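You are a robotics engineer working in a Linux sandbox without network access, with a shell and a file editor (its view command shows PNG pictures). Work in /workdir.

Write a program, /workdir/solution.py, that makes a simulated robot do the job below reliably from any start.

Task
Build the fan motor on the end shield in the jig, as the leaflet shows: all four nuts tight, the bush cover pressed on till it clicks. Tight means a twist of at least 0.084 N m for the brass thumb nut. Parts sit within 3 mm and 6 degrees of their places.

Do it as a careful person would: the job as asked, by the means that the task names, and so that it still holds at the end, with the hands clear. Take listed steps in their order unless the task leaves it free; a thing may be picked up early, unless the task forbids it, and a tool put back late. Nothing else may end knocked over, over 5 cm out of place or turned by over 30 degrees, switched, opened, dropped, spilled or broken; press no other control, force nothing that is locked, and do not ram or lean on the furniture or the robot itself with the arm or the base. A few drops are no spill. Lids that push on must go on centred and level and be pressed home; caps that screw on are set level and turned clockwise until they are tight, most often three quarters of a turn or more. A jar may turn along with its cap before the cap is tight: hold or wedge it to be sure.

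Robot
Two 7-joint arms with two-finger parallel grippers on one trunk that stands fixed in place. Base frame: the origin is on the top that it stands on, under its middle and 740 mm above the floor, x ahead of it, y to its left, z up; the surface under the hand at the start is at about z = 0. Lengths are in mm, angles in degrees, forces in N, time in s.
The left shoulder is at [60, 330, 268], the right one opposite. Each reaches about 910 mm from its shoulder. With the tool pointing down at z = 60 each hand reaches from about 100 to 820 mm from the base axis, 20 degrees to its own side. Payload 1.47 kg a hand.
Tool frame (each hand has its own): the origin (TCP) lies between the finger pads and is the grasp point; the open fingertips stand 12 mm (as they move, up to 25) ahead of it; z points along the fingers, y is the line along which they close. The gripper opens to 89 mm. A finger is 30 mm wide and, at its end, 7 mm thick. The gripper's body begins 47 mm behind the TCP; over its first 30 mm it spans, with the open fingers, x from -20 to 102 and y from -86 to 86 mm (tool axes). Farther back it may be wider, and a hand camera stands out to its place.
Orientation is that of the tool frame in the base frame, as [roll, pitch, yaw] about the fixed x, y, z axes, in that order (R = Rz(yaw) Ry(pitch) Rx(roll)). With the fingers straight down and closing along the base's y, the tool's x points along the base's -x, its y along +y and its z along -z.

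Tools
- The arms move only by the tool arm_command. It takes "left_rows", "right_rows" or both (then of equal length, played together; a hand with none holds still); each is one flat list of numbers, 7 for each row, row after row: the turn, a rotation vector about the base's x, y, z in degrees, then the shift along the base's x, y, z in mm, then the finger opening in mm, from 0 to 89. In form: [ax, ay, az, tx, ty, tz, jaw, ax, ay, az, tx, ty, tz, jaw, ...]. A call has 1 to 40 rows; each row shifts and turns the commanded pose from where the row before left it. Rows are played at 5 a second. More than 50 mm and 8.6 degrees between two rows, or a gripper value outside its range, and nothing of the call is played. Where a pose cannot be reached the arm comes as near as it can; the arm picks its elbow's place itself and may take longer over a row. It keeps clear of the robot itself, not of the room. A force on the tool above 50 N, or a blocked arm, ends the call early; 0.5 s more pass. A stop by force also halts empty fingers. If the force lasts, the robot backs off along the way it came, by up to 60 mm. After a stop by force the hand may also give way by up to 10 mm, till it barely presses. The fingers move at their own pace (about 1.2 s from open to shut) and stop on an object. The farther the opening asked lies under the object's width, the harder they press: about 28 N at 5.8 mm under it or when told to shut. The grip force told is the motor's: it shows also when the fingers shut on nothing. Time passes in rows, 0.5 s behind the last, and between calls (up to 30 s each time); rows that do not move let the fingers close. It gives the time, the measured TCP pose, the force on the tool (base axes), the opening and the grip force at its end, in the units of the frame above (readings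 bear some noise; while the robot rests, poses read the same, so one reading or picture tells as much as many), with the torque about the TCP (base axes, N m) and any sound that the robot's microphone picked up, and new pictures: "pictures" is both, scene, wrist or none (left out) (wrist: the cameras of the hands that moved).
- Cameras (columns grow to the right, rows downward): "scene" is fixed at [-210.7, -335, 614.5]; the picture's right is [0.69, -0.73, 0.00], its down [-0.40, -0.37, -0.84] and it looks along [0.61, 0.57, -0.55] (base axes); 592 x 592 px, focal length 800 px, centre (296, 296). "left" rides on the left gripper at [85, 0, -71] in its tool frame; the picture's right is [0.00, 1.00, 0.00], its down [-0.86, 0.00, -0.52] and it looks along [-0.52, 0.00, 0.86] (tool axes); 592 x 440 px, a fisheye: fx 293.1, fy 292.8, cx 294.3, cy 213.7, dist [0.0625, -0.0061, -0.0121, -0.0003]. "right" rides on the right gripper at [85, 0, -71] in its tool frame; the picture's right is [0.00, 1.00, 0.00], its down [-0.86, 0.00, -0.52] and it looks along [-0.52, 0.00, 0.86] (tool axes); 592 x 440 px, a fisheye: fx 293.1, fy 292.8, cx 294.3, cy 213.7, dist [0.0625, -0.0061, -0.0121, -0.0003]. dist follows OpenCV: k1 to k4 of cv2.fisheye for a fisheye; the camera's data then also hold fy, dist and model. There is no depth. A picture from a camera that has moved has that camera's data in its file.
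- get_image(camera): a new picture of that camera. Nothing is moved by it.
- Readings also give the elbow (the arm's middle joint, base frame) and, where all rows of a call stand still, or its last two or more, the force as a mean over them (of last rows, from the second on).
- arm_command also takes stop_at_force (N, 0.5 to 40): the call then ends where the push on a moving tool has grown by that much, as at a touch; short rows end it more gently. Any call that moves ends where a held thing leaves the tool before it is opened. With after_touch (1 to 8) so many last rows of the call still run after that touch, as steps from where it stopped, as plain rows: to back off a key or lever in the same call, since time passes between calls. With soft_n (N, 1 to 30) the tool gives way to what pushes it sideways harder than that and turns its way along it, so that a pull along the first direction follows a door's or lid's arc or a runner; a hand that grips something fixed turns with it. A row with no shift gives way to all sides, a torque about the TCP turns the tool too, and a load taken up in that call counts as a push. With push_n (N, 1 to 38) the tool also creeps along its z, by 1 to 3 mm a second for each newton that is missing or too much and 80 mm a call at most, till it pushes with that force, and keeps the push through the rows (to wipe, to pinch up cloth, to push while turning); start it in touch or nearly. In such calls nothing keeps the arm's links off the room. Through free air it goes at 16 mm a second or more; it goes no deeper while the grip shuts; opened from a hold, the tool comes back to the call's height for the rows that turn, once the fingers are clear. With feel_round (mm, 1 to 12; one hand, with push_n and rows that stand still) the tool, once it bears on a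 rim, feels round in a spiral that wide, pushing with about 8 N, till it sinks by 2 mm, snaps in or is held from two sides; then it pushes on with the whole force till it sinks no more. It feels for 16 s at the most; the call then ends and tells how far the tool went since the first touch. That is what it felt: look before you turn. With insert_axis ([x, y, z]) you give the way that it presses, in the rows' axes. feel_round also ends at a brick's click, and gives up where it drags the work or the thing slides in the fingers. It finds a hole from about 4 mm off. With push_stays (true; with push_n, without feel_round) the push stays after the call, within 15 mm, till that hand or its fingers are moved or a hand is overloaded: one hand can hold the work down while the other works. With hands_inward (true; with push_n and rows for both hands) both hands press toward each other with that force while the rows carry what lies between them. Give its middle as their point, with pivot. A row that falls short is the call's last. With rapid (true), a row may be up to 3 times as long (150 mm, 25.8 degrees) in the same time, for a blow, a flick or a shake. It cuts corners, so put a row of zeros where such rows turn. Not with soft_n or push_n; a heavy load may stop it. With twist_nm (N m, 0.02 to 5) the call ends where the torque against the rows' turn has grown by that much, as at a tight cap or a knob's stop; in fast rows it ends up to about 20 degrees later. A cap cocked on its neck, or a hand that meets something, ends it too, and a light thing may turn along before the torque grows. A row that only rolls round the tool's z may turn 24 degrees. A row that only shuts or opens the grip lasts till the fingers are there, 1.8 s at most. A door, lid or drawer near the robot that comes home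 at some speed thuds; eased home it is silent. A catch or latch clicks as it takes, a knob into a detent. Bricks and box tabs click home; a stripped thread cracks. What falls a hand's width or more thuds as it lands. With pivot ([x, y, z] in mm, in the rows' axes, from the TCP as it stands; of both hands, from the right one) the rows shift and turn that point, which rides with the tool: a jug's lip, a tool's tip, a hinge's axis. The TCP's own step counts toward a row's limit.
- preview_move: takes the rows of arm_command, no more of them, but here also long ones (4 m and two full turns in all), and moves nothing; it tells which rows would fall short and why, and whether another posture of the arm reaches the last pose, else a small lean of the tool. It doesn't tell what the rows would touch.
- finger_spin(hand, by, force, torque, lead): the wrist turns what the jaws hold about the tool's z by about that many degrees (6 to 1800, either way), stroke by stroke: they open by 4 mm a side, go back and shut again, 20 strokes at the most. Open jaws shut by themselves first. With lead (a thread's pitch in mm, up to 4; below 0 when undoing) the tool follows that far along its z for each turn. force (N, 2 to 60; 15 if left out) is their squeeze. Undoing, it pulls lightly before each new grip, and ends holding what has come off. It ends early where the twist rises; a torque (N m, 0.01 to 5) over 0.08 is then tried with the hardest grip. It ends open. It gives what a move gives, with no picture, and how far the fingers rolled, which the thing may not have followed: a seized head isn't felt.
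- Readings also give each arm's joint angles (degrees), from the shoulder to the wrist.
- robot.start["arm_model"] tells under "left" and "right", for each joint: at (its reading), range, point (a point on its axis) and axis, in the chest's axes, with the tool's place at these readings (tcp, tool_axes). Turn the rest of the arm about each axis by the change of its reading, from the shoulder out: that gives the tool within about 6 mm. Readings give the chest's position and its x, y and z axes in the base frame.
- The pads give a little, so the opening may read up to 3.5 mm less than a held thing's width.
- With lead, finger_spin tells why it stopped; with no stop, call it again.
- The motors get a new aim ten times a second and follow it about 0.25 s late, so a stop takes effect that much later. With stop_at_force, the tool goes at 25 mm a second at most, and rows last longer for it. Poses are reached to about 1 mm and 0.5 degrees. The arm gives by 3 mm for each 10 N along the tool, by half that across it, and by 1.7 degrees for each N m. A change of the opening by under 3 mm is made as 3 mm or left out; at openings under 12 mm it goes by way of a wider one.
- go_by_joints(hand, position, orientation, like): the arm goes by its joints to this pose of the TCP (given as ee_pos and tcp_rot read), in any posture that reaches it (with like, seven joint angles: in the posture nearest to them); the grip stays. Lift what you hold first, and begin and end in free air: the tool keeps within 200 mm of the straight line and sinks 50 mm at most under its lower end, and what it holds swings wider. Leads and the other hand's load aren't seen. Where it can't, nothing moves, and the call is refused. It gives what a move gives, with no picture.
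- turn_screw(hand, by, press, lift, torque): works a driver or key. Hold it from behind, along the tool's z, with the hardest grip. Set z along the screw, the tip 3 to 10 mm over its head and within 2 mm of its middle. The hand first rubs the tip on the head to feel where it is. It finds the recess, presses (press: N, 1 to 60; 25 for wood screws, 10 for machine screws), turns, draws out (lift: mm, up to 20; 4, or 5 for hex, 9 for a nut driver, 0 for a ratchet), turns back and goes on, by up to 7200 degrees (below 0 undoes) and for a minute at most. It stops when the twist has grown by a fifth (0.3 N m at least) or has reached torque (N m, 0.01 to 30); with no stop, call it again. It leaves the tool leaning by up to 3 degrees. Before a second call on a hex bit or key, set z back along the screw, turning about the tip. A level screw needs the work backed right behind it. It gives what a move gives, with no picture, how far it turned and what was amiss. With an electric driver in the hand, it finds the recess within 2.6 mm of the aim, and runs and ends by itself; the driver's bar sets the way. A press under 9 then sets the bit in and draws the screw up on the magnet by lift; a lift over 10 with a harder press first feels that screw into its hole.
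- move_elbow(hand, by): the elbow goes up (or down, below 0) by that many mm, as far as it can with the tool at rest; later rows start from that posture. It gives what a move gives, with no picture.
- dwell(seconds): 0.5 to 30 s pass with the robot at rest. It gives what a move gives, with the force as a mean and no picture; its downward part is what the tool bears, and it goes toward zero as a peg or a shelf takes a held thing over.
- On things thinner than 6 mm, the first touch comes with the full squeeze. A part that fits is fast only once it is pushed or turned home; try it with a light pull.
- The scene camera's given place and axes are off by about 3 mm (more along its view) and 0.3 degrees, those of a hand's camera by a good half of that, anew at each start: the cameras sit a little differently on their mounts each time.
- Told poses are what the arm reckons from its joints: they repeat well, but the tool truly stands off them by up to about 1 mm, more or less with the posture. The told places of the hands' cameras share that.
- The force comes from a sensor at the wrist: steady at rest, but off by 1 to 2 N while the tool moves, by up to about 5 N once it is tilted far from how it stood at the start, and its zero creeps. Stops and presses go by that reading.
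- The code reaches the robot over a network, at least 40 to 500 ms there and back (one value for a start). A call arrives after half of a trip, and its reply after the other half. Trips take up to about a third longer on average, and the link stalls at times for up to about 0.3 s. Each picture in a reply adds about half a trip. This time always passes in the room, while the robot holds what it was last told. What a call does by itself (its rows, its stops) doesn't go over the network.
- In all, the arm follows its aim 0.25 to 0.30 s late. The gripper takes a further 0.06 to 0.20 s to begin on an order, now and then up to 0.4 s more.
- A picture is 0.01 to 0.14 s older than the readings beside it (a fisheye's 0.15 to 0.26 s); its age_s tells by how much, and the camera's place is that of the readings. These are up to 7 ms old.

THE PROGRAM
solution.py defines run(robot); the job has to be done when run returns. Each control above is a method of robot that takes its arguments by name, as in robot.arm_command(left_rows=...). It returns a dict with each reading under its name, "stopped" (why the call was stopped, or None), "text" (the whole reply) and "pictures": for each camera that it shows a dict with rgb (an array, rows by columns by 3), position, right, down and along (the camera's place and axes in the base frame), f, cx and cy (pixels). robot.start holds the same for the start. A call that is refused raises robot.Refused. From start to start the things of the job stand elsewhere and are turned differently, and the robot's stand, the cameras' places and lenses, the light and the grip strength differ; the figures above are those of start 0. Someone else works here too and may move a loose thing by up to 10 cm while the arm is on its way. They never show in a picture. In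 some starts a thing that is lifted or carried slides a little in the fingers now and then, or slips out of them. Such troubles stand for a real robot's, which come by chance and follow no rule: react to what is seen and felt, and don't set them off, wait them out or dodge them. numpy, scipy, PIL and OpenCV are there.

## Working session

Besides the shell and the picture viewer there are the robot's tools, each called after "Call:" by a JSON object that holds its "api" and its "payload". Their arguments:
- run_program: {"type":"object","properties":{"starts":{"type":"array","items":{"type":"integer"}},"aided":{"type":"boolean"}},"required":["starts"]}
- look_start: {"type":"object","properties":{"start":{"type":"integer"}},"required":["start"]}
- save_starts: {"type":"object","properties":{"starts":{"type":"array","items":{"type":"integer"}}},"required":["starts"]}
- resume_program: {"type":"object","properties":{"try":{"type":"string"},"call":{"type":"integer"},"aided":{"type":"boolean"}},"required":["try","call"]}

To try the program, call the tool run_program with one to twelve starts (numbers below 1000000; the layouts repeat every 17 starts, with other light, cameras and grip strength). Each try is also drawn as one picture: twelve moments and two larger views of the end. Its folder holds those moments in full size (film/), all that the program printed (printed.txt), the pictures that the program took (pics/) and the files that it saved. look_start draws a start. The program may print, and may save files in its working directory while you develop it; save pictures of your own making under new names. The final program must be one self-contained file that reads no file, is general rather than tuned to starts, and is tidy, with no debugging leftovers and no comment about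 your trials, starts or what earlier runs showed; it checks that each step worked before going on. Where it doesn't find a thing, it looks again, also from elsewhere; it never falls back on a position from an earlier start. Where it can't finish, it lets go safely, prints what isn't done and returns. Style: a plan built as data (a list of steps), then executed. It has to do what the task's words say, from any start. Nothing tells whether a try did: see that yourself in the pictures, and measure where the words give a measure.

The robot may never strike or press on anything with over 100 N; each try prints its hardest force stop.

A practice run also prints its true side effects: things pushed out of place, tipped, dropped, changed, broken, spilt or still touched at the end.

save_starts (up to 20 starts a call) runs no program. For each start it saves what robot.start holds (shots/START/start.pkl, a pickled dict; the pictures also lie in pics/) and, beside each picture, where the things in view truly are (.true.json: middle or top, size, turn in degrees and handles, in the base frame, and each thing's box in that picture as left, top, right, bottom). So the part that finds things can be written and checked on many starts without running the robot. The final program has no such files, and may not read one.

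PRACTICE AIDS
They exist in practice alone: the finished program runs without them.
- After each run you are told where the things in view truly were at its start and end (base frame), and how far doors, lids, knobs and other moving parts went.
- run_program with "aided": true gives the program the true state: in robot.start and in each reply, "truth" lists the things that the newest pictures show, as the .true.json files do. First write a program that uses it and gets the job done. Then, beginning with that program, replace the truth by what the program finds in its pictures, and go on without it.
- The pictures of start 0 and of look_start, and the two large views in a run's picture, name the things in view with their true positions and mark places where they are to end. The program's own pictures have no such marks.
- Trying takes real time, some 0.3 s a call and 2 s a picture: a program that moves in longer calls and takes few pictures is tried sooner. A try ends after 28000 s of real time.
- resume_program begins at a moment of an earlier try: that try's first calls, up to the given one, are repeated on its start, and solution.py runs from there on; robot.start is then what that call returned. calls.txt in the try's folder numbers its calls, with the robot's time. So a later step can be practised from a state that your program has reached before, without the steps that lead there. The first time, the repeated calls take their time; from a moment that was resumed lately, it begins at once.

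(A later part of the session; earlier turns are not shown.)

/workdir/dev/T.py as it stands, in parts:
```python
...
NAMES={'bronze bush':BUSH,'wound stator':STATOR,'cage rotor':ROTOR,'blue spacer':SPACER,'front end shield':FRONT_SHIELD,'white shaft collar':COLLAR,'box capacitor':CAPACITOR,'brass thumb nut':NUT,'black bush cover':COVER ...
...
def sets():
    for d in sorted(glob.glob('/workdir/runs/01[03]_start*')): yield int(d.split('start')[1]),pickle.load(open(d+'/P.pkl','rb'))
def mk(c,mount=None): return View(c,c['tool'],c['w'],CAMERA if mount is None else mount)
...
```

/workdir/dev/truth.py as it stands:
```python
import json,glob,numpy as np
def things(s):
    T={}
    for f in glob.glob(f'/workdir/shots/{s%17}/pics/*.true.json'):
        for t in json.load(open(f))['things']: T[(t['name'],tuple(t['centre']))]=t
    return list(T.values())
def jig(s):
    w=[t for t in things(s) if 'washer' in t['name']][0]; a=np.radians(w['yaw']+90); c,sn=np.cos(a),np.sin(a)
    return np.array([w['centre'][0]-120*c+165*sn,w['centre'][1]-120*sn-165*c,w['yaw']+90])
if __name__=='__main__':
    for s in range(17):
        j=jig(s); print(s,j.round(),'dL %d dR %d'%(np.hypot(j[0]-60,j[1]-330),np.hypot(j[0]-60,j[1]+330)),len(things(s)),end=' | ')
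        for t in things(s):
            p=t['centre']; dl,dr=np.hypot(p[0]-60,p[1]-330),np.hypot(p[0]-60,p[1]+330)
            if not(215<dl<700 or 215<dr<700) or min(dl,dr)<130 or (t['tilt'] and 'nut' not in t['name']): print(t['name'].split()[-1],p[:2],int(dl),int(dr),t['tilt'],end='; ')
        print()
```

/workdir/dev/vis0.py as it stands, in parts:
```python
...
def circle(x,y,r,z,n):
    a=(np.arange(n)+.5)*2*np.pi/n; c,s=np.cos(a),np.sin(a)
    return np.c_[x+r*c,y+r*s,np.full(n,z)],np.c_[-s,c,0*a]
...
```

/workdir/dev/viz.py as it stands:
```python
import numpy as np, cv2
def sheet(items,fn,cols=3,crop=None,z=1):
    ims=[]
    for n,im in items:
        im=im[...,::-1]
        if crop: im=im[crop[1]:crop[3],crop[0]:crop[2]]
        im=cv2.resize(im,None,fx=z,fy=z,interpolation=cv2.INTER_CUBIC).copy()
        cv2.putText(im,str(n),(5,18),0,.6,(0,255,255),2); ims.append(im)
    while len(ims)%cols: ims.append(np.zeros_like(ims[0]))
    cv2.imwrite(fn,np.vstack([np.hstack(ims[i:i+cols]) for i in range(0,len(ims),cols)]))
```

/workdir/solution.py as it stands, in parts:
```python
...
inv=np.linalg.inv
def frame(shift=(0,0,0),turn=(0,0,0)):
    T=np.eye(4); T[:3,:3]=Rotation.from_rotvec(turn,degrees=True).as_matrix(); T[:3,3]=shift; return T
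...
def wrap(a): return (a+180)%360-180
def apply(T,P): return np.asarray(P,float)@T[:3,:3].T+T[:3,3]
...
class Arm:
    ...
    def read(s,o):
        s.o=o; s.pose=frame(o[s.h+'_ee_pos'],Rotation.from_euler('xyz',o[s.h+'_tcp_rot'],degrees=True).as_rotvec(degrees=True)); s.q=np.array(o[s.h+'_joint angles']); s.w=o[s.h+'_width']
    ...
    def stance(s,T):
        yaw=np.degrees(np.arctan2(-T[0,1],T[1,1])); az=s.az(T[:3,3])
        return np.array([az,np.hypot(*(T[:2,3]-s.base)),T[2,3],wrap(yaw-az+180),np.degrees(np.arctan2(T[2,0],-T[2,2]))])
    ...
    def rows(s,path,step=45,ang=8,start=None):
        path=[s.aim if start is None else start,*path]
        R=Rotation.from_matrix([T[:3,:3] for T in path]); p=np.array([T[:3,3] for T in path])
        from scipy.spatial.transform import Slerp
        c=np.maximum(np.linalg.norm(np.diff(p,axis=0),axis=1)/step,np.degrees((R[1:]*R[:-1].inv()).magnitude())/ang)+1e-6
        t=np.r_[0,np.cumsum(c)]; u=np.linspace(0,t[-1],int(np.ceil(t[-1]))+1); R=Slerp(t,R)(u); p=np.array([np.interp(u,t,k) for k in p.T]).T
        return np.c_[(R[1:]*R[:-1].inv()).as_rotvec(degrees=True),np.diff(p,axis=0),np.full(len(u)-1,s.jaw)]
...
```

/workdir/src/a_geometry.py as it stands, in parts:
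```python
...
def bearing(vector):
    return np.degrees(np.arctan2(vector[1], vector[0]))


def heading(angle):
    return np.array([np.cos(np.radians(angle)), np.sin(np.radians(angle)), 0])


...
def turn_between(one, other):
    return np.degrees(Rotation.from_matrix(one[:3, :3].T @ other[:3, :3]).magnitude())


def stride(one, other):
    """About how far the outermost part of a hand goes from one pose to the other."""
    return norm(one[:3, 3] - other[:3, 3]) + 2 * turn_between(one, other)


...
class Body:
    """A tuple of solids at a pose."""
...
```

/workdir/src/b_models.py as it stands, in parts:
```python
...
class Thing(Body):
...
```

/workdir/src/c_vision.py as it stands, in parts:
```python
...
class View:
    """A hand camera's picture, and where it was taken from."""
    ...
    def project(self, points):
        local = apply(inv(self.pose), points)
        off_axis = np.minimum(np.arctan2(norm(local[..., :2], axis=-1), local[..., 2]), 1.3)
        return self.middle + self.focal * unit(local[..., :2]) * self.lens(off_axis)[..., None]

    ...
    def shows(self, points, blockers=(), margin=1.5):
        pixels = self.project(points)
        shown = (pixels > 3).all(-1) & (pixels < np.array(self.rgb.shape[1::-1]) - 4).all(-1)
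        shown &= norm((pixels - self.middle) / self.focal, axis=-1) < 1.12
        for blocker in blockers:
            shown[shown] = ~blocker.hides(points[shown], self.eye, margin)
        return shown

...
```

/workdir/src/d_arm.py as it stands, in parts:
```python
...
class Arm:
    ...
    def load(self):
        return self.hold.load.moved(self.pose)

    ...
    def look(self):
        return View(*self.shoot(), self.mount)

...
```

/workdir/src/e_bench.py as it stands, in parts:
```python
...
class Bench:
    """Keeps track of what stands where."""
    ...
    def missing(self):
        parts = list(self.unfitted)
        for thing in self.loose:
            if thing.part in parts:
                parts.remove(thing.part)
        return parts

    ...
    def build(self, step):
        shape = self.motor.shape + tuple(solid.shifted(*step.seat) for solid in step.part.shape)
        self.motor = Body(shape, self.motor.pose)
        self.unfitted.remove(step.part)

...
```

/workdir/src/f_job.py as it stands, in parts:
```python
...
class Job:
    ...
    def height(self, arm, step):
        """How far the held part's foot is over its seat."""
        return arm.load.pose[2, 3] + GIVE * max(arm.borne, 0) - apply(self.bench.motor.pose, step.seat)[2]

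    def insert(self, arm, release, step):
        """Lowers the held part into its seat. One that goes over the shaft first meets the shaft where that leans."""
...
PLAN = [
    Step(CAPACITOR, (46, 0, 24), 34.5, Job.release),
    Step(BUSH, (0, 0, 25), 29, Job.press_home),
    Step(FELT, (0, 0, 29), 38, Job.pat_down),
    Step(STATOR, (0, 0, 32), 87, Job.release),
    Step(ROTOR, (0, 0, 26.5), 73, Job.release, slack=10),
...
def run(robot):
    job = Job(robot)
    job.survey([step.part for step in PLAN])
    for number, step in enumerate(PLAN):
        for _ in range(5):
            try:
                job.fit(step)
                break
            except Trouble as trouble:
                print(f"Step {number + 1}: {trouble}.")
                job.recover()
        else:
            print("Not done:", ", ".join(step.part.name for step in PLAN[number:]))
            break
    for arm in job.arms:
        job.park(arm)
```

```bash
cd /workdir; cat > dev/wrap.py <<'EOF'


# ======== development wrapper ========
import pickle as _pk, hashlib as _hl, time as _tm, traceback as _tb
np.set_printoptions(precision=1, suppress=True, linewidth=250)
_LOG = open('log.txt', 'w'); _META = open('meta.pkl', 'wb'); _T0 = _tm.time()
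_N = {'bronze bush':BUSH,'wound stator':STATOR,'cage rotor':ROTOR,'blue spacer':SPACER,'front end shield':FRONT_SHIELD,'white shaft collar':COLLAR,'box capacitor':CAPACITOR,'brass thumb nut':NUT,'black bush cover':COVER,'felt oil ring':FELT,'red fibre washer':WASHER}
class _S: n = 0; truth = None; job = None; clock = 0; tag = ''; step = -1
def log(*a): print(*a, file=_LOG, flush=True)
def _save(**k): _pk.dump(k, _META); _META.flush()
def _d(t): return f'{t.part.name}@{t.middle} ax{t.pose[:3,2].round(2).tolist()} yaw{bearing(t.pose[:3,0]):.0f}'
def _true(t):
    c = [x for x in _S.truth or [] if _N.get(x['name']) is t.part]
    return min(c, key=lambda x: norm(x['centre'] - t.middle)) if c else None
def _ts(t):
    x = _true(t); return '' if not x else f"TRUE {x['centre']} yaw {x['yaw']} tilt {x['tilt']} z {x['foot_top_z']}"
class _Proxy:
    def __init__(s, r): s.r = r; s.start = r.start; s.Refused = r.Refused
    def __getattr__(s, name):
        def call(**kw):
            try: o = getattr(s.r, name)(**kw)
            except s.Refused as e: log('  REFUSED', name, e); raise
            finally: _S.n += 1
            h = kw.get('hand') or ('left' if 'left_rows' in kw else 'right'); rows = kw.get(h + '_rows', [])
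            ex = [l[:230] for l in o['text'].split('\n') if not l.startswith(('left_', 'right_', 'chest', 'clock', 'left joints', 'right joints', 'truth'))]
            ex = ['TOUCH' if 'as was asked' in l else l for l in ex]
            if name == 'preview_move':
                if 'every row' not in o['text']: log('  .', _S.n, 'preview', h[0], ex)
                return o
            if o.get('pictures'): _S.truth = o.get('truth')
            _S.clock = o['clock']; opt = {k: v for k, v in kw.items() if 'rows' not in k and k not in ('hand', 'like', 'orientation', 'position')}
            log('  .', _S.n, f"{o['clock']:.0f}s", h[0], name if name != 'arm_command' else f'{len(rows)//7}r j{rows[-1]:.0f}', *(f'{k[:7]}={v}' for k, v in opt.items()), np.array(o[h+'_ee_pos']), 'F', np.array(o[h+'_contact_force']), 'w', o[h+'_width'], o[h+'_finger_force'], 'q3 %.0f' % o[h+'_joint angles'][2], *ex)
            return o
        return call
def _trace(cls, name, before=None, after=None):
    f = getattr(cls, name)
    def g(*a, **k):
        old = _S.tag
        if cls is Job and name != 'check_load': _S.tag = name
        try:
            if before: before(*a, **k)
            r = f(*a, **k)
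            if after: after(r, *a, **k)
            return r
        finally: _S.tag = old
    setattr(cls, name, g)
def _state(job):
    b = job.bench
    return b and dict(jig=b.motor.pose, leaflet=b.room[-1].pose, room_jig=b.room[len(ROBOT)].pose, loose=[(t.part.name, t.pose, t.ends_known) for t in b.loose], step=len(PLAN) - len(b.unfitted), mounts=[a.mount for a in job.arms], homes=[a.home for a in job.arms], jaws=[a.jaw for a in job.arms])
def _shot(r, arm):
    _save(kind='shot', n=_S.n, tag=_S.tag, md5=_hl.md5(r[0]['rgb'].tobytes()).hexdigest(), cam={k: v for k, v in r[0].items() if k != 'rgb'}, tool=r[1], w=r[2], mount=arm.mount, hand=arm.name, truth=_S.truth, state=_state(_S.job), load=arm.hold and (arm.hold.load.part.name, arm.hold.load.pose, arm.hold.width))
_trace(Arm, 'shoot', after=_shot)
def _init(r, job, robot): _S.job = job
_trace(Job, '__init__', after=_init)
def _fit(job, step):
    st = _state(job); log(f"STEP {st['step']} {step.part.name} call {_S.n} t {_S.clock:.0f} real {_tm.time()-_T0:.0f}"); _save(kind='step', n=_S.n, state=st)
_trace(Job, 'fit', before=_fit)
_trace(Job, 'survey', after=lambda r, job, *a: log('SURVEY jig', job.bench.motor.pose[:3, 3], round(bearing(job.bench.motor.pose[:3, 0]), 1), 'missing', [p.name for p in job.bench.missing()]))
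_trace(Job, 'find'); _trace(Job, 'fetch'); _trace(Job, 'set_down')
_trace(Job, 'take', before=lambda job, t, m: log(' TAKE', m.arm.name[0], 'use' if m.hold.useful else 'SHIFT', _d(t), m.arm.stance(m.grasp).round(), '>', m.arm.stance(m.release).round()))
_trace(Bench, 'inspect', after=lambda r, b, v, t: log(' INSPECT', _d(t), '->', _d(r), _ts(r)))
def _cl(job, arm): _S.before = arm.hold.load
_trace(Job, 'check_load', before=_cl, after=lambda r, job, arm, *a: arm.hold and log(' LOAD shift', arm.hold.load.middle - _S.before.middle, 'lean %.1f' % arm.hold.upright_lean, _d(arm.load), _ts(arm.load)))
_trace(Job, 'insert', after=lambda r, job, arm, rel, step: log(' INSERTED height %.1f' % job.height(arm, step), 'off', apply(inv(job.bench.motor.pose), arm.load.pose[:3, 3]) - step.seat))
def _vf(r, view, body, *a, **k):
    if _S.tag in ('insert', 'set_down') or _S.tag == 'fetch' and a[0][0] == 1: log('   fit', getattr(getattr(body, 'part', None), 'name', len(body.shape)), 'share %.2f' % r[1], r[0].middle - body.middle, 'turn %.1f' % turn_between(r[0].pose, body.pose))
_trace(View, 'fit', after=_vf)
def _after(r, job, step):
    if AIDED_CHECK and _S.truth is not None:
        arm = max(job.arms, key=lambda a: stride(a.pose, a.home)); _S.tag = 'after'; arm.look()
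        log(' AFTER', step.part.name, apply(job.bench.motor.pose, step.seat), _ts(Thing(step.part.shape, job.bench.motor.pose @ frame(step.seat), step.part)))
_trace(Job, 'fit', after=_after)
def _rec(job): log(' RECOVER', _tb.format_exc().strip().split('\n')[-1])
_trace(Job, 'recover', before=_rec)
_soe = shows_open_end
def shows_open_end(view, nut):
    r = _soe(view, nut); x = _true(nut)
    t = None if not x else bool(heading(x['yaw']) @ nut.pose[:3, 2] > 0)
    log(' OPEN_END', r, 'true', t); _save(kind='nut', n=_S.n, pose=nut.pose, said=r, true=t)
    return t if NUT_TRUTH and t is not None else r
_run = run
def run(robot):
    try: _run(_Proxy(robot))
    except BaseException:
        log(_tb.format_exc()); print(_tb.format_exc()[-300:])
    log(f'END t {_S.clock:.0f} real {_tm.time()-_T0:.0f}')
EOF
cat > dev/build.sh <<'EOF'
#!/bin/bash
# build.sh [final | flags...]
cd /workdir; python3 - "$@" <<'PY'
import sys,glob
s='\n\n\n'.join(open(f).read().strip('\n') for f in sorted(glob.glob('src/*.py')))+'\n'
if sys.argv[1:]!=['final']:
    s+='\nAIDED_CHECK=NUT_TRUTH=False\n'+open('dev/wrap.py').read()
    for a in sys.argv[1:]: s+=(open(a).read() if a.endswith('.py') else a)+'\n'
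compile(s,'solution.py','exec'); open('solution.py','w').write(s); print(len(s.split('\n')),'lines')
PY
EOF
chmod +x dev/build.sh; sed -i 's/except Trouble as trouble:/except (Trouble, robot.Refused) as trouble:/' src/f_job.py; dev/build.sh AIDED_CHECK=NUT_TRUTH=True
```

```text
1370 lines
```

Call:
{"api": "run_program", "payload": {"starts": [0,2,6,15], "aided": true}}

```text
start 0: the program ran to its end; ended at 47 s after 18 calls; force stops 1, the hardest at 53 N; side effects: none; picture: runs/014_start0/film.png
truly, at the start (base frame, mm): bronze bush middle [481.0, 313.0, 7.0], turned 42.0 degrees; felt oil ring middle [420.0, 539.0, 23.0], turned -90.0 degrees; bronze bush middle [218.0, 439.0, 7.0], turned -13.0 degrees; felt oil ring middle [420.0, 484.0, 23.0], turned -90.0 degrees; wound stator middle [295.0, 611.0, 21.0], turned -144.0 degrees; cage rotor middle [201.0, 354.0, 50.0], turned -20.0 degrees; blue spacer middle [472.0, 206.0, 6.0], turned 69.0 degrees; red fibre washer middle [420.0, 429.0, 22.0], turned -90.0 degrees; front end shield middle [356.0, 47.0, 13.0], turned 53.0 degrees; white shaft collar middle [365.0, 139.0, 8.0], turned 116.0 degrees; box capacitor middle [362.0, 429.0, 16.0], turned -116.0 degrees; brass thumb nut middle [435.0, -57.0, 7.0], turned 103.0 degrees; brass thumb nut middle [231.0, -35.0, 7.0], turned 96.0 degrees; brass thumb nut middle [286.0, 140.0, 7.0], turned 2.0 degrees; brass thumb nut middle [83.0, 137.0, 7.0], turned -33.0 degrees; black bush cover middle [174.0, 169.0, 8.0], turned -139.0 degrees
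truly, at the end (base frame, mm): bronze bush middle [481.0, 313.0, 7.0], turned 42.0 degrees; felt oil ring middle [420.0, 539.0, 23.0], turned -90.0 degrees; bronze bush middle [218.0, 439.0, 7.0], turned -13.0 degrees; felt oil ring middle [420.0, 484.0, 23.0], turned -90.0 degrees; wound stator middle [295.0, 611.0, 21.0], turned -144.0 degrees; cage rotor middle [201.0, 354.0, 50.0], turned -20.0 degrees; blue spacer middle [472.0, 206.0, 6.0], turned 69.0 degrees; red fibre washer middle [420.0, 429.0, 22.0], turned -90.0 degrees; front end shield middle [356.0, 47.0, 13.0], turned 53.0 degrees; white shaft collar middle [365.0, 139.0, 8.0], turned 116.0 degrees; box capacitor middle [362.0, 429.0, 16.0], turned -116.0 degrees; brass thumb nut middle [435.0, -57.0, 7.0], turned 103.0 degrees; brass thumb nut middle [231.0, -35.0, 7.0], turned 96.0 degrees; brass thumb nut middle [286.0, 140.0, 7.0], turned 2.0 degrees; brass thumb nut middle [83.0, 137.0, 7.0], turned -33.0 degrees; black bush cover middle [174.0, 169.0, 8.0], turned -139.0 degrees
n.py", line 765, in follow
    raise Trouble(f"the {self.name} arm was stopped: {stopped}")
<run_path>.Trouble: the right arm was stopped: stopped in row 6 (right hand): the force on the tool passed its limit at 53 N (the readings are from after the stop); the commanded pose is now the measured one

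start 2: the program ran to its end; ended at 326 s after 282 calls; force stops 0; side effects: none; picture: runs/014_start2/film.png
truly, at the start (base frame, mm): bronze bush middle [322.0, 382.0, 7.0], turned -69.0 degrees; felt oil ring middle [420.0, 339.0, 23.0], turned -90.0 degrees; bronze bush middle [491.0, 391.0, 7.0], turned 141.0 degrees; felt oil ring middle [420.0, 284.0, 23.0], turned -90.0 degrees; wound stator middle [436.0, 69.0, 21.0], turned -165.0 degrees; cage rotor middle [339.0, 226.0, 15.0], turned -179.0 degrees; blue spacer middle [517.0, 350.0, 6.0], turned -153.0 degrees; red fibre washer middle [420.0, 229.0, 22.0], turned -90.0 degrees; front end shield middle [107.0, 8.0, 13.0], turned 52.0 degrees; white shaft collar middle [238.0, -68.0, 8.0], turned 18.0 degrees; box capacitor middle [124.0, -205.0, 16.0], turned 14.0 degrees; brass thumb nut middle [342.0, -97.0, 7.0], turned -132.0 degrees; brass thumb nut middle [279.0, -152.0, 7.0], turned -180.0 degrees; brass thumb nut middle [474.0, -109.0, 7.0], turned 55.0 degrees; brass thumb nut middle [400.0, -132.0, 7.0], turned 98.0 degrees; black bush cover middle [290.0, -235.0, 8.0], turned 8.0 degrees
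truly, at the end (base frame, mm): bronze bush middle [322.0, 382.0, 7.0], turned -69.0 degrees; felt oil ring middle [420.0, 339.0, 23.0], turned -90.0 degrees; bronze bush middle [491.0, 391.0, 7.0], turned 141.0 degrees; felt oil ring middle [420.0, 284.0, 23.0], turned -90.0 degrees; wound stator middle [436.0, 69.0, 21.0], turned -165.0 degrees; cage rotor middle [339.0, 226.0, 15.0], turned -179.0 degrees; blue spacer middle [517.0, 350.0, 6.0], turned -153.0 degrees; red fibre washer middle [420.0, 229.0, 22.0], turned -90.0 degrees; front end shield middle [107.0, 8.0, 13.0], turned 52.0 degrees; white shaft collar middle [238.0, -68.0, 8.0], turned 18.0 degrees; box capacitor middle [214.0, -105.0, 8.0], turned 64.0 degrees; brass thumb nut middle [342.0, -97.0, 7.0], turned -132.0 degrees; brass thumb nut middle [279.0, -152.0, 7.0], turned -180.0 degrees; brass thumb nut middle [474.0, -109.0, 7.0], turned 55.0 degrees; brass thumb nut middle [400.0, -132.0, 7.0], turned 98.0 degrees; black bush cover middle [290.0, -235.0, 8.0], turned 8.0 degrees
Step 1: the right arm does not get there.
Step 1: the capacitor is not in the fingers.
Step 1: the fingers did not close on the capacitor.
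Step 1: the fingers did not close on the capacitor.
Step 1: the capacitor is not where it was.
Not done: capacitor, bush, felt ring, stator, rotor, spacer, washer, front shield, nut, nut, nut, nut, bush, felt ring, cover, collar

start 6: the program ran to its end; ended at 1291 s after 725 calls; force stops 0; side effects: fm rear was pushed out of place; picture: runs/014_start6/film.png
truly, at the start (base frame, mm): bronze bush middle [246.0, 181.0, 7.0], turned 135.0 degrees; felt oil ring middle [320.0, 339.0, 23.0], turned -90.0 degrees; bronze bush middle [-37.0, 288.0, 7.0], turned -179.0 degrees; felt oil ring middle [320.0, 284.0, 23.0], turned -90.0 degrees; wound stator middle [287.0, 442.0, 21.0], turned -37.0 degrees; cage rotor middle [-4.0, 102.0, 50.0], turned 7.0 degrees; blue spacer middle [203.0, 186.0, 6.0], turned -71.0 degrees; red fibre washer middle [320.0, 229.0, 22.0], turned -90.0 degrees; front end shield middle [129.0, -58.0, 13.0], turned -83.0 degrees; white shaft collar middle [333.0, -43.0, 8.0], turned 19.0 degrees; box capacitor middle [58.0, 89.0, 16.0], turned 138.0 degrees; brass thumb nut middle [165.0, -322.0, 7.0], turned 144.0 degrees; brass thumb nut middle [287.0, -161.0, 7.0], turned 94.0 degrees; brass thumb nut middle [150.0, 189.0, 7.0], turned 145.0 degrees; brass thumb nut middle [245.0, -139.0, 7.0], turned -129.0 degrees; black bush cover middle [398.0, -236.0, 8.0], turned -165.0 degrees
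truly, at the end (base frame, mm): bronze bush middle [212.0, -60.0, 11.0], turned 136.0 degrees; felt oil ring middle [320.0, 339.0, 23.0], turned -90.0 degrees; wound stator middle [200.0, 61.0, 41.0], turned -94.0 degrees; cage rotor middle [200.0, 62.0, 72.0], turned -20.0 degrees; front end shield middle [200.0, 63.0, 71.0], turned -180.0 degrees; white shaft collar middle [333.0, -43.0, 8.0], turned 19.0 degrees; box capacitor middle [257.0, -71.0, 20.0], turned 77.0 degrees; brass thumb nut middle [165.0, -322.0, 7.0], turned 144.0 degrees; brass thumb nut middle [505.0, -149.0, 6.0], turned -8.0 degrees; brass thumb nut middle [528.0, -212.0, 7.0], turned 134.0 degrees; brass thumb nut middle [63.0, -60.0, 7.0], turned -3.0 degrees; black bush cover middle [398.0, -236.0, 8.0], turned -165.0 degrees; parts bin middle [480.0, -680.0, 63.0], turned -88.0 degrees
Step 2: the bush does not go home.
Step 2: the bush is not where it was.
Step 9: the right arm does not get there.
Step 9: the nut does not get tight.
Step 9: the fingers did not close on the nut.
Step 9: the fingers did not close on the nut.
Step 9: the fingers did not close on the nut.
Not done: nut, nut, nut, nut, bush, felt ring, cover, collar

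start 15: the program ran to its end; ended at 37 s after 16 calls; force stops 1, the hardest at 67 N; side effects: none; picture: runs/014_start15/film.png
truly, at the start (base frame, mm): bronze bush middle [427.0, 383.0, 7.0], turned 66.0 degrees; felt oil ring middle [370.0, 589.0, 23.0], turned -90.0 degrees; bronze bush middle [157.0, 246.0, 7.0], turned -152.0 degrees; felt oil ring middle [370.0, 534.0, 23.0], turned -90.0 degrees; wound stator middle [28.0, 498.0, 21.0], turned 166.0 degrees; cage rotor middle [106.0, 502.0, 50.0], turned -50.0 degrees; blue spacer middle [403.0, 338.0, 6.0], turned -21.0 degrees; red fibre washer middle [370.0, 479.0, 22.0], turned -90.0 degrees; front end shield middle [181.0, -26.0, 13.0], turned -74.0 degrees; white shaft collar middle [327.0, 135.0, 8.0], turned 162.0 degrees; box capacitor middle [383.0, 77.0, 16.0], turned 141.0 degrees; brass thumb nut middle [162.0, 153.0, 7.0], turned 173.0 degrees; brass thumb nut middle [422.0, 2.0, 7.0], turned -46.0 degrees; brass thumb nut middle [221.0, 440.0, 7.0], turned -19.0 degrees; brass thumb nut middle [288.0, -29.0, 7.0], turned 63.0 degrees; black bush cover middle [270.0, 165.0, 8.0], turned 66.0 degrees
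truly, at the end (base frame, mm): bronze bush middle [427.0, 383.0, 7.0], turned 66.0 degrees; felt oil ring middle [370.0, 589.0, 23.0], turned -90.0 degrees; bronze bush middle [157.0, 246.0, 7.0], turned -152.0 degrees; felt oil ring middle [370.0, 534.0, 23.0], turned -90.0 degrees; wound stator middle [28.0, 498.0, 21.0], turned 166.0 degrees; cage rotor middle [106.0, 502.0, 50.0], turned -50.0 degrees; blue spacer middle [403.0, 338.0, 6.0], turned -21.0 degrees; red fibre washer middle [370.0, 479.0, 22.0], turned -90.0 degrees; front end shield middle [181.0, -26.0, 13.0], turned -74.0 degrees; white shaft collar middle [327.0, 135.0, 8.0], turned 162.0 degrees; box capacitor middle [383.0, 77.0, 16.0], turned 141.0 degrees; brass thumb nut middle [162.0, 153.0, 7.0], turned 173.0 degrees; brass thumb nut middle [422.0, 2.0, 7.0], turned -46.0 degrees; brass thumb nut middle [221.0, 440.0, 7.0], turned -19.0 degrees; brass thumb nut middle [288.0, -29.0, 7.0], turned 63.0 degrees; black bush cover middle [270.0, 165.0, 8.0], turned 66.0 degrees
.py", line 765, in follow
    raise Trouble(f"the {self.name} arm was stopped: {stopped}")
<run_path>.Trouble: the right arm was stopped: stopped in row 10 (right hand): the force on the tool passed its limit at 67 N (the readings are from after the stop); the commanded pose is now the measured one
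```

```bash
cd /workdir; grep -v "^ *File\|^    " runs/014_start0/log.txt | tail -8 | cut -c1-200;  grep -v "^ *File\|^    " runs/014_start15/log.txt | tail -4| cut -c1-200; grep -n "line" runs/014_start0/log.txt runs/014_start15/log.txt | cut -c1-120; sed -n 14,60p runs/014_start2/log.txt | cut -c1-220
```

```text
  . 15 40s l 6r j88 [190.3 556.2 339.5] F [0.  0.4 0. ] w 88.8 0.0 q3 -20
  . 16 43s r 11r j88 [ 330.2 -518.4  300.3] F [ 0.8 -0.2  0.4] w 88.8 0.1 q3 -14
  . 17 45s r 2r j88 picture=wrist [ 330.5 -518.7  300.3] F [0.5 0.1 0.2] w 88.8 0.1 q3 -15
  . 18 47s r 6r j88 [ 272.9 -528.5  314.9] F [0.6 0.1 0.7] w 88.8 0.1 q3 -15 stops so far: 1, the hardest at 53 N stopped in row 6 (right hand): the force on the tool passed its limit at 53 N (the rea
Traceback (most recent call last):
<run_path>.Trouble: the right arm was stopped: stopped in row 6 (right hand): the force on the tool passed its limit at 53 N (the readings are from after the stop); the commanded pose is now the measu

END t 47 real 47
Traceback (most recent call last):
<run_path>.Trouble: the right arm was stopped: stopped in row 10 (right hand): the force on the tool passed its limit at 67 N (the readings are from after the stop); the commanded pose is now the meas

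END t 37 real 41
runs/014_start0/log.txt:20:  File "solution.py", line 1365, in run
runs/014_start0/log.txt:23:  File "solution.py", line 1267, in run
runs/014_start0/log.txt:26:  File "solution.py", line 1324, in g
runs/014_start0/log.txt:28:  File "solution.py", line 1011, in survey
runs/014_start0/log.txt:31:  File "solution.py", line 1038, in park
runs/014_start0/log.txt:34:  File "solution.py", line 1034, in go
runs/014_start0/log.txt:37:  File "solution.py", line 765, in follow
runs/014_start15/log.txt:18:  File "solution.py", line 1365, in run
runs/014_start15/log.txt:21:  File "solution.py", line 1267, in run
runs/014_start15/log.txt:24:  File "solution.py", line 1324, in g
runs/014_start15/log.txt:26:  File "solution.py", line 1007, in survey
runs/014_start15/log.txt:29:  File "solution.py", line 1034, in go
runs/014_start15/log.txt:32:  File "solution.py", line 765, in follow
  . 14 36s l 2r j88 picture=wrist [330.  518.9 300. ] F [ 0.1 -0.2  0.3] w 88.8 0.1 q3 -15
  . 15 38s l 5r j88 [243.7 514.  339.6] F [0.4 0.  0.1] w 88.8 0.0 q3 -15
  . 16 41s r 11r j88 [ 331.3 -519.2  300.1] F [ 0.2 -0.3  0. ] w 88.8 0.0 q3 -14
  . 17 42s r 2r j88 picture=wrist [ 331.5 -519.   300.4] F [ 0.2 -0.2  0.1] w 88.8 0.1 q3 -14
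  . 18 45s r 6r j88 [ 189.2 -555.2  339.7] F [ 0.2 -0.2  0. ] w 88.8 0.0 q3 -20
SURVEY jig [298.5  64.5   0. ] 0.2 missing []
STEP 0 capacitor call 18 t 45 real 70
  . 19 preview l ['left hand would fall short: row 12 (row 12: the arm would meet the other arm; short by 44.0 mm and 7.0 degrees; no clear posture reaches the last pose from here; it does with the tool turned by [-13.0,
  . 20 preview l ['left hand would fall short: row 12 (row 12: the arm would meet the other arm; short by 40.0 mm and 1.0 degrees; no clear posture reaches the last pose from here; it does with the tool turned by [-15.0,
  . 21 preview l ['left hand would fall short: row 12 (row 12: the arm would meet the other arm; short by 42.0 mm and 4.0 degrees; no clear posture reaches the last pose from here; it does with the tool turned by [-15.0,
  . 22 preview l ['left hand would fall short: row 12 (row 12: the arm would meet the other arm; short by 44.0 mm and 7.0 degrees; no clear posture reaches the last pose from here; it does with the tool turned by [-13.0,
  . 23 preview l ['left hand would fall short: row 12 (row 12: the arm would meet the other arm; short by 40.0 mm and 1.0 degrees; no clear posture reaches the last pose from here; it does with the tool turned by [-15.0,
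  . 24 preview l ['left hand would fall short: row 12 (row 12: the arm would meet the other arm; short by 42.0 mm and 4.0 degrees; no clear posture reaches the last pose from here; it does with the tool turned by [-15.0,
  . 25 preview l ['left hand would fall short: row 12 (row 12: the arm would meet the other arm; short by 44.0 mm and 7.0 degrees; no clear posture reaches the last pose from here; it does with the tool turned by [-13.0,
  . 26 preview l ['left hand would fall short: row 12 (row 12: the arm would meet the other arm; short by 44.0 mm and 7.0 degrees; no clear posture reaches the last pose from here; it does with the tool turned by [-13.0,
  . 27 preview l ['left hand would fall short: row 12 (row 12: the arm would meet the other arm; short by 44.0 mm and 7.0 degrees; no clear posture reaches the last pose from here; it does with the tool turned by [-13.0,
  . 28 preview l ['left hand would fall short: row 12 (row 12: the arm would meet the other arm; short by 44.0 mm and 7.0 degrees; no clear posture reaches the last pose from here; it does with the tool turned by [-13.0,
  . 29 preview l ['left hand would fall short: row 12 (row 12: the arm would meet the other arm; short by 40.0 mm and 1.0 degrees; no clear posture reaches the last pose from here; it does with the tool turned by [-15.0,
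  . 30 preview l ['left hand would fall short: row 12 (row 12: the arm would meet the other arm; short by 40.0 mm and 1.0 degrees; no clear posture reaches the last pose from here; it does with the tool turned by [-15.0,
  . 31 preview l ['left hand would fall short: row 12 (row 12: the arm would meet the other arm; short by 40.0 mm and 1.0 degrees; no clear posture reaches the last pose from here; it does with the tool turned by [-15.0,
  . 32 preview l ['left hand would fall short: row 12 (row 12: the arm would meet the other arm; short by 40.0 mm and 1.0 degrees; no clear posture reaches the last pose from here; it does with the tool turned by [-15.0,
  . 33 preview l ['left hand would fall short: row 12 (row 12: the arm would meet the other arm; short by 31.0 mm and 1.0 degrees; no clear posture reaches the last pose from here; it does with the tool turned by [-15.0,
  . 34 preview l ['left hand would fall short: row 12 (row 12: the arm would meet the other arm; short by 31.0 mm and 1.0 degrees; no clear posture reaches the last pose from here; it does with the tool turned by [-15.0,
  . 35 preview l ['left hand would fall short: row 12 (row 12: the arm would meet the other arm; short by 31.0 mm and 1.0 degrees; no clear posture reaches the last pose from here; it does with the tool turned by [-15.0,
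  . 36 preview l ['left hand would fall short: row 12 (row 12: the arm would meet the other arm; short by 31.0 mm and 1.0 degrees; no clear posture reaches the last pose from here; it does with the tool turned by [-15.0,
  . 37 preview l ['left hand would fall short: row 12 (row 12: the arm would meet the other arm; short by 33.0 mm and 6.0 degrees; no clear posture reaches the last pose from here; it does with the tool turned by [-13.0,
  . 38 preview l ['left hand would fall short: row 12 (row 12: the arm would meet the other arm; short by 33.0 mm and 6.0 degrees; no clear posture reaches the last pose from here; it does with the tool turned by [-13.0,
  . 39 preview l ['left hand would fall short: row 12 (row 12: the arm would meet the other arm; short by 33.0 mm and 6.0 degrees; no clear posture reaches the last pose from here; it does with the tool turned by [-13.0,
  . 40 preview l ['left hand would fall short: row 12 (row 12: the arm would meet the other arm; short by 33.0 mm and 6.0 degrees; no clear posture reaches the last pose from here; it does with the tool turned by [-13.0,
  . 41 preview l ['left hand would fall short: row 12 (row 12: the arm would meet the other arm; short by 42.0 mm and 4.0 degrees; no clear posture reaches the last pose from here; it does with the tool turned by [-15.0,
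  . 42 preview l ['left hand would fall short: row 12 (row 12: the arm would meet the other arm; short by 42.0 mm and 4.0 degrees; no clear posture reaches the last pose from here; it does with the tool turned by [-15.0,
  . 43 preview l ['left hand would fall short: row 12 (row 12: the arm would meet the other arm; short by 42.0 mm and 4.0 degrees; no clear posture reaches the last pose from here; it does with the tool turned by [-15.0,
  . 44 preview l ['left hand would fall short: row 12 (row 12: the arm would meet the other arm; short by 42.0 mm and 4.0 degrees; no clear posture reaches the last pose from here; it does with the tool turned by [-15.0,
  . 45 preview l ['left hand would fall short: row 12 (row 12: the arm would meet the other arm; short by 34.0 mm and 3.0 degrees; no clear posture reaches the last pose from here; it does with the tool turned by [-15.0,
  . 46 preview l ['left hand would fall short: row 12 (row 12: the arm would meet the other arm; short by 34.0 mm and 3.0 degrees; no clear posture reaches the last pose from here; it does with the tool turned by [-15.0,
  . 47 preview l ['left hand would fall short: row 12 (row 12: the arm would meet the other arm; short by 34.0 mm and 3.0 degrees; no clear posture reaches the last pose from here; it does with the tool turned by [-15.0,
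  . 48 preview l ['left hand would fall short: row 12 (row 12: the arm would meet the other arm; short by 34.0 mm and 3.0 degrees; no clear posture reaches the last pose from here; it does with the tool turned by [-15.0,
  . 49 preview l ['left hand would fall short: row 12 (row 12: the arm would meet the other arm; short by 4.0 mm and 0.0 degrees; no clear posture reaches the last pose from here; it does with the tool turned by [-14.0, 
  . 50 preview l ['left hand would fall short: row 12 (row 12: the arm would meet the other arm; short by 4.0 mm and 0.0 degrees; no clear posture reaches the last pose from here; it does with the tool turned by [-14.0, 
  . 51 preview l ['left hand would fall short: row 12 (row 12: the arm would meet the other arm; short by 4.0 mm and 0.0 degrees; no clear posture reaches the last pose from here; it does with the tool turned by [-14.0, 
  . 52 preview l ['left hand would fall short: row 12 (row 12: the arm would meet the other arm; short by 4.0 mm and 0.0 degrees; no clear posture reaches the last pose from here; it does with the tool turned by [-14.0, 
  . 54 preview l ['left hand would fall short: row 22, 23, 24 (row 22: the arm would meet the other arm; short by 6.0 mm and 0.0 degrees; no clear posture reaches the last pose from here; it does with the tool turned by 
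  . 56 preview l ['left hand would fall short: row 22, 23, 24 (row 22: the arm would meet the other arm; short by 6.0 mm and 0.0 degrees; no clear posture reaches the last pose from here; it does with the tool turned by 
  . 58 preview l ['left hand would fall short: row 22, 23, 24 (row 22: the arm would meet the other arm; short by 6.0 mm and 0.0 degrees; no clear posture reaches the last pose from here; it does with the tool turned by 
  . 60 preview l ['left hand would fall short: row 22, 23, 24 (row 22: the arm would meet the other arm; short by 6.0 mm and 0.0 degrees; no clear posture reaches the last pose from here; it does with the tool turned by 
  . 65 88s r 1r j27 [ 189.2 -555.3  339.6] F [ 0.1 -0.1 -0.3] w 26.9 0.2 q3 -20
  . 66 91s r 13r j27 [ 144.7 -199.7   81.9] F [ 0.2 -0.5  0. ] w 26.9 0.0 q3 22
```

```bash
cd /workdir; ls runs/014_start0/pics runs/014_start0/film | head -40; sed -n 14,17p runs/014_start15/log.txt | cut -c1-150; python3 - <<'EOF'
import cv2,glob,numpy as np,sys
sys.path.insert(0,'dev'); from viz import sheet
f=sorted(glob.glob('runs/014_start0/pics/*right.png'))[-2:]+sorted(glob.glob('runs/014_start15/pics/*right.png'))[-1:]+sorted(glob.glob('runs/014_start2/pics/*right.png'))[3:4]
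g=sorted(glob.glob('runs/014_start0/film/*'))[-1:]+sorted(glob.glob('runs/014_start15/film/*'))[-1:]
sheet([(x[5:],cv2.resize(cv2.imread(x)[...,::-1],(592,440))) for x in f+g],'dev/a.png',3,z=.85)
EOF
```

```text
runs/014_start0/film:
00_0s.png
01_5s.png
02_5s.png
03_10s.png
04_17s.png
05_17s.png
06_24s.png
07_24s.png
08_35s.png
09_43s.png
10_43s.png
11_47s.png

runs/014_start0/pics:
000_left.json
000_left.png
000_right.json
000_right.png
000_scene.json
000_scene.png
008_left.json
008_left.png
011_left.json
011_left.png
013_right.json
013_right.png
016_right.json
016_right.png
019_left.json
019_left.png
023_right.json
023_right.png
  . 14 32s l 2r j88 picture=wrist [330.6 518.6 299.6] F [-0.1  0.1 -0.5] w 88.7 0.1 q3 -14
  . 15 34s l 6r j88 [189.1 555.5 340. ] F [ 0.2  0.  -0.4] w 88.7 0.0 q3 -20
  . 16 37s r 11r j88 [ 355.3 -476.4  302.8] F [0.4 0.7 0.1] w 81.5 0.1 q3 -11 stops so far: 1, the hardest at 67 N stopped in row 10 (right hand): the
Traceback (most recent call last):
```

View /workdir/dev/a.png

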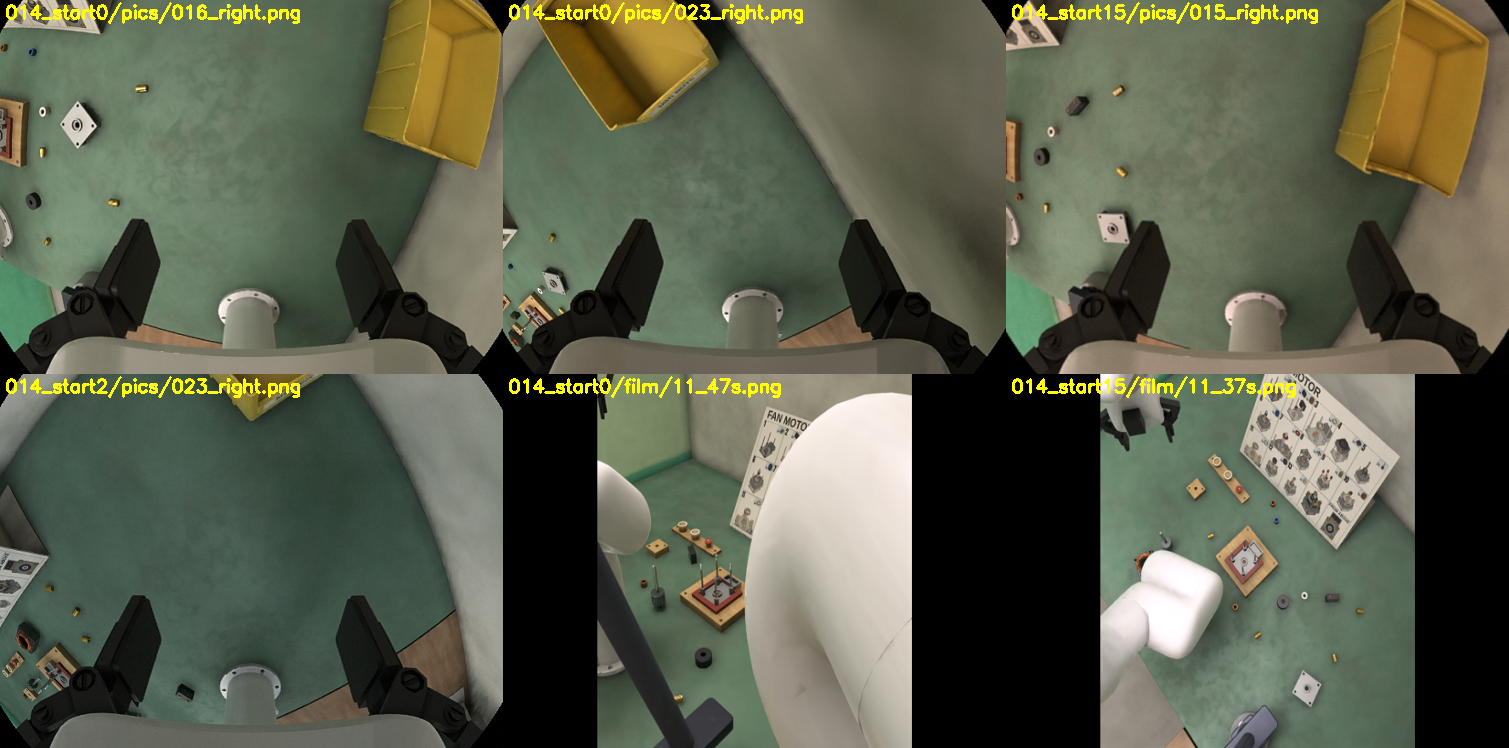

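```bash
cd /workdir; cat >> dev/T.py <<'EOF'

import hashlib
PARTS={p.name:p for p in NAMES.values()}
def meta(d):
    out=[]
    with open(d+'/meta.pkl','rb') as f:
        while True:
            try: out.append(pickle.load(f))
            except EOFError: return out
def shots(d):
    ims={}
    for f in glob.glob(d+'/pics/*.png'):
        im=np.ascontiguousarray(cv2.imread(f)[...,::-1]); ims[hashlib.md5(im.tobytes()).hexdigest()]=im
    out=[]
    for m in meta(d):
        if m['kind']=='shot' and m['md5'] in ims:
            m['cam']['rgb']=ims[m['md5']]; m['view']=View(m['cam'],m['tool'],m['w'],m['mount']); out.append(m)
    return out
def bench_of(st):
    b=Bench(st['room_jig'],st['leaflet'],[s.part for s in PLAN]); b.motor=Body(b.motor.shape,st['jig'])
    for s in PLAN[:st['step']]: b.build(s)
    b.loose=[Thing(PARTS[n].shape,p,PARTS[n],k) for n,p,k in st['loose']]; return b
EOF
cat > dev/t9.py <<'EOF'
exec(open('/workdir/dev/T.py').read())
ims=[]
def draw(v,L,n):
    j=TR.jig(L); J=frame((*j[:2],0),(0,0,j[2])); im=v.rgb.astype(np.uint8).copy()
    for a,b in (((435,-900,0),(435,615,0)),((-365,615,0),(435,615,0)),((-365,-865,0),(435,-865,0)),((-365,-865,0),(-365,615,0)),((150,-650,0),(150,-865,0)),((150,-650,130),(435,-650,130))):
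        P=apply(J,np.linspace(a,b,150)); P=P[v.shows(P)]
        for p in v.project(P): cv2.circle(im,tuple(p.round().astype(int)),1,(255,0,0),-1)
    ims.append((n,im))
for s,k in ((0,5),(0,4),(2,5),(6,4)): draw(shots(f'runs/014_start{s}')[k]['view'],s,s)
for s,P in sets():
    if s in (21,): 
        for n in ('r15','l35'): draw(mk(P[n]),s,n)
sheet(ims,'dev/a.png',3,z=.85)
EOF
python3 dev/t9.py; grep -v preview runs/014_start2/log.txt | sed -n 21,62p | cut -c1-200
```

```text
  . 65 88s r 1r j27 [ 189.2 -555.3  339.6] F [ 0.1 -0.1 -0.3] w 26.9 0.2 q3 -20
  . 66 91s r 13r j27 [ 144.7 -199.7   81.9] F [ 0.2 -0.5  0. ] w 26.9 0.0 q3 22
  . 67 92s r 2r j27 picture=wrist [ 145.  -199.8   82.3] F [ 0.2 -0.3 -0.1] w 26.9 0.0 q3 22
   fit capacitor share 0.88 [-0.  0.  0.] turn 0.0
 INSPECT capacitor@[ 123.5 -204.6   13.2] ax[0.0, 0.0, 1.0] yaw103 -> capacitor@[ 123.2 -205.3   13.2] ax[0.0, 0.0, 1.0] yaw104 TRUE [124.0, -205.0, 16.0] yaw 14.0 tilt 0 z [0.0, 31.0]
  . 68 97s r 13r j27 [ 189.3 -555.3  340.3] F [ 0.3 -0.4 -0.2] w 26.9 0.0 q3 -20
 TAKE r SHIFT capacitor@[ 123.2 -205.3   13.2] ax[0.0, 0.0, 1.0] yaw104 [ 59. 149.  38. -45. -10.] > [ 64. 290.  38.  43. -10.]
  . 115 121s r 13r j27 [ 144.7 -200.3   80.7] F [ 0.1 -0.7  0.3] w 26.9 0.0 q3 22
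  . 116 123s r 11r j27 stop_at=5 [ 143.9 -199.6   74.4] F [-0.2 -0.5  0. ] w 26.9 0.1 q3 24 right hand out of reach, approached as far as the arm can: row 3 (row 3: the arm would meet the robot's body
  . 117 124s r 10r j27 stop_at=5 [ 143.8 -199.6   74.4] F [-0.1 -0.5  0. ] w 26.9 0.0 q3 24 right hand out of reach, approached as far as the arm can: row 1 (row 1: the arm would meet the robot's body
  . 118 125s r 10r j27 stop_at=5 [ 143.8 -199.6   74.4] F [-0.1 -0.5  0.1] w 26.9 0.0 q3 24 right hand out of reach, approached as far as the arm can: row 1 (row 1: the arm would meet the robot's body
  . 119 126s r 10r j27 stop_at=5 [ 143.8 -199.6   74.4] F [ 0.  -0.5  0.1] w 26.9 0.0 q3 24 right hand out of reach, approached as far as the arm can: row 1 (row 1: the arm would meet the robot's body
  . 120 127s r 10r j27 stop_at=5 [ 143.8 -199.6   74.4] F [-0.1 -0.5  0.2] w 26.9 0.0 q3 24 right hand out of reach, approached as far as the arm can: row 1 (row 1: the arm would meet the robot's body
  . 121 129s r 10r j27 stop_at=5 [ 143.8 -199.6   74.4] F [-0.1 -0.5  0.1] w 26.9 0.0 q3 24 right hand out of reach, approached as far as the arm can: row 1 (row 1: the arm would meet the robot's body
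  . 122 130s r 10r j27 stop_at=5 [ 143.8 -199.6   74.4] F [-0.2 -0.5  0.2] w 26.9 0.0 q3 24 right hand out of reach, approached as far as the arm can: row 1 (row 1: the arm would meet the robot's body
  . 123 131s r 10r j27 stop_at=5 [ 143.8 -199.6   74.4] F [-0.2 -0.5  0.1] w 26.9 0.0 q3 24 right hand out of reach, approached as far as the arm can: row 1 (row 1: the arm would meet the robot's body
  . 124 132s r 1r j27 [ 143.8 -200.1   81.7] F [-0.2 -0.3 -0.3] w 26.9 0.1 q3 23
 RECOVER <run_path>.Trouble: the right arm does not get there
STEP 0 capacitor call 124 t 132 real 194
  . 125 136s r 13r j27 [ 189.6 -555.8  340.6] F [ 0.  -0.6  0. ] w 26.9 0.0 q3 -19
  . 172 159s r 13r j27 [ 144.6 -200.    81.3] F [ 0.1 -0.4  0.2] w 26.9 0.1 q3 24
  . 173 161s r 2r j27 picture=wrist [ 144.6 -200.    81.1] F [ 0.2 -0.4  0.2] w 26.9 0.0 q3 24
   fit capacitor share 0.88 [0. 0. 0.] turn 0.0
 INSPECT capacitor@[ 123.2 -205.3   13.2] ax[0.0, 0.0, 1.0] yaw104 -> capacitor@[ 123.1 -205.3   13.2] ax[0.0, 0.0, 1.0] yaw104 TRUE [124.0, -205.0, 16.0] yaw 14.0 tilt 0 z [0.0, 31.0]
  . 174 166s r 13r j27 [ 189.  -554.8  339.3] F [ 0.1 -0.4 -0.4] w 26.9 0.1 q3 -18
 TAKE r SHIFT capacitor@[ 123.1 -205.3   13.2] ax[0.0, 0.0, 1.0] yaw104 [ 59. 149.  38. -45. -10.] > [ 64. 290.  38.  43. -10.]
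  . 221 189s r 13r j27 [ 144.7 -201.2   81.5] F [-0.1 -0.6  0.1] w 26.9 0.1 q3 25
  . 222 194s r 12r j27 stop_at=5 [ 136.2 -201.7   39.1] F [ 0.1 -0.6  0.2] w 26.9 0.1 q3 -74
  . 223 195s r 1r j27 [ 136.7 -201.    37.7] F [ 0.  -0.4 -0.1] w 26.9 0.1 q3 -74
  . 224 196s r 1r j27 [ 136.6 -202.7   37.7] F [ 0.1 -0.5  0. ] w 26.9 0.1 q3 -74
  . 225 197s r 1r j27 [ 136.7 -202.6   37.8] F [ 0.1 -0.3  0. ] w 26.9 0.0 q3 -74
  . 226 199s r 1r j0 [ 135.9 -201.7   37.8] F [ 0.1 -0.4 -0.2] w 15.2 28.4 q3 -74
  . 227 201s r 6r j0 [ 145.3 -199.9   81.8] F [-0.1 -0.7 -0.5] w 15.2 27.8 q3 -62
  . 228 204s r 12r j0 [182.9 -86.7  68.9] F [ 0.1 -0.7  0. ] w 0.0 21.1 q3 -79 stopped in row 11 (right hand): the held thing left the tool; the commanded pose is now the measured one
 RECOVER <run_path>.Trouble: the capacitor is not in the fingers
STEP 0 capacitor call 228 t 204 real 301
  . 229 209s r 20r j0 [ 189.8 -555.5  341.3] F [-0.1 -0.5  0.2] w 0.0 22.7 q3 -36
  . 230 212s r go_by_joints [ 189.8 -554.9  339.9] F [ 0.2 -0.5  0. ] w 0.0 22.4 q3 -1
  . 232 215s r 1r j88 [ 190.  -555.   339.7] F [ 0.  -0.5  0. ] w 88.3 0.0 q3 -1
  . 233 221s r 26r j88 [183.1 -23.8 280.3] F [ 0.2 -0.7  0. ] w 88.3 0.1 q3 29
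  . 234 222s r 2r j88 picture=wrist [183.3 -24.  280.2] F [ 0.1 -0.6  0. ] w 88.3 0.1 q3 29
  . 235 229s r 26r j88 [ 189.7 -555.2  339.8] F [ 0.  -0.6 -0.1] w 88.3 0.1 q3 -2
```

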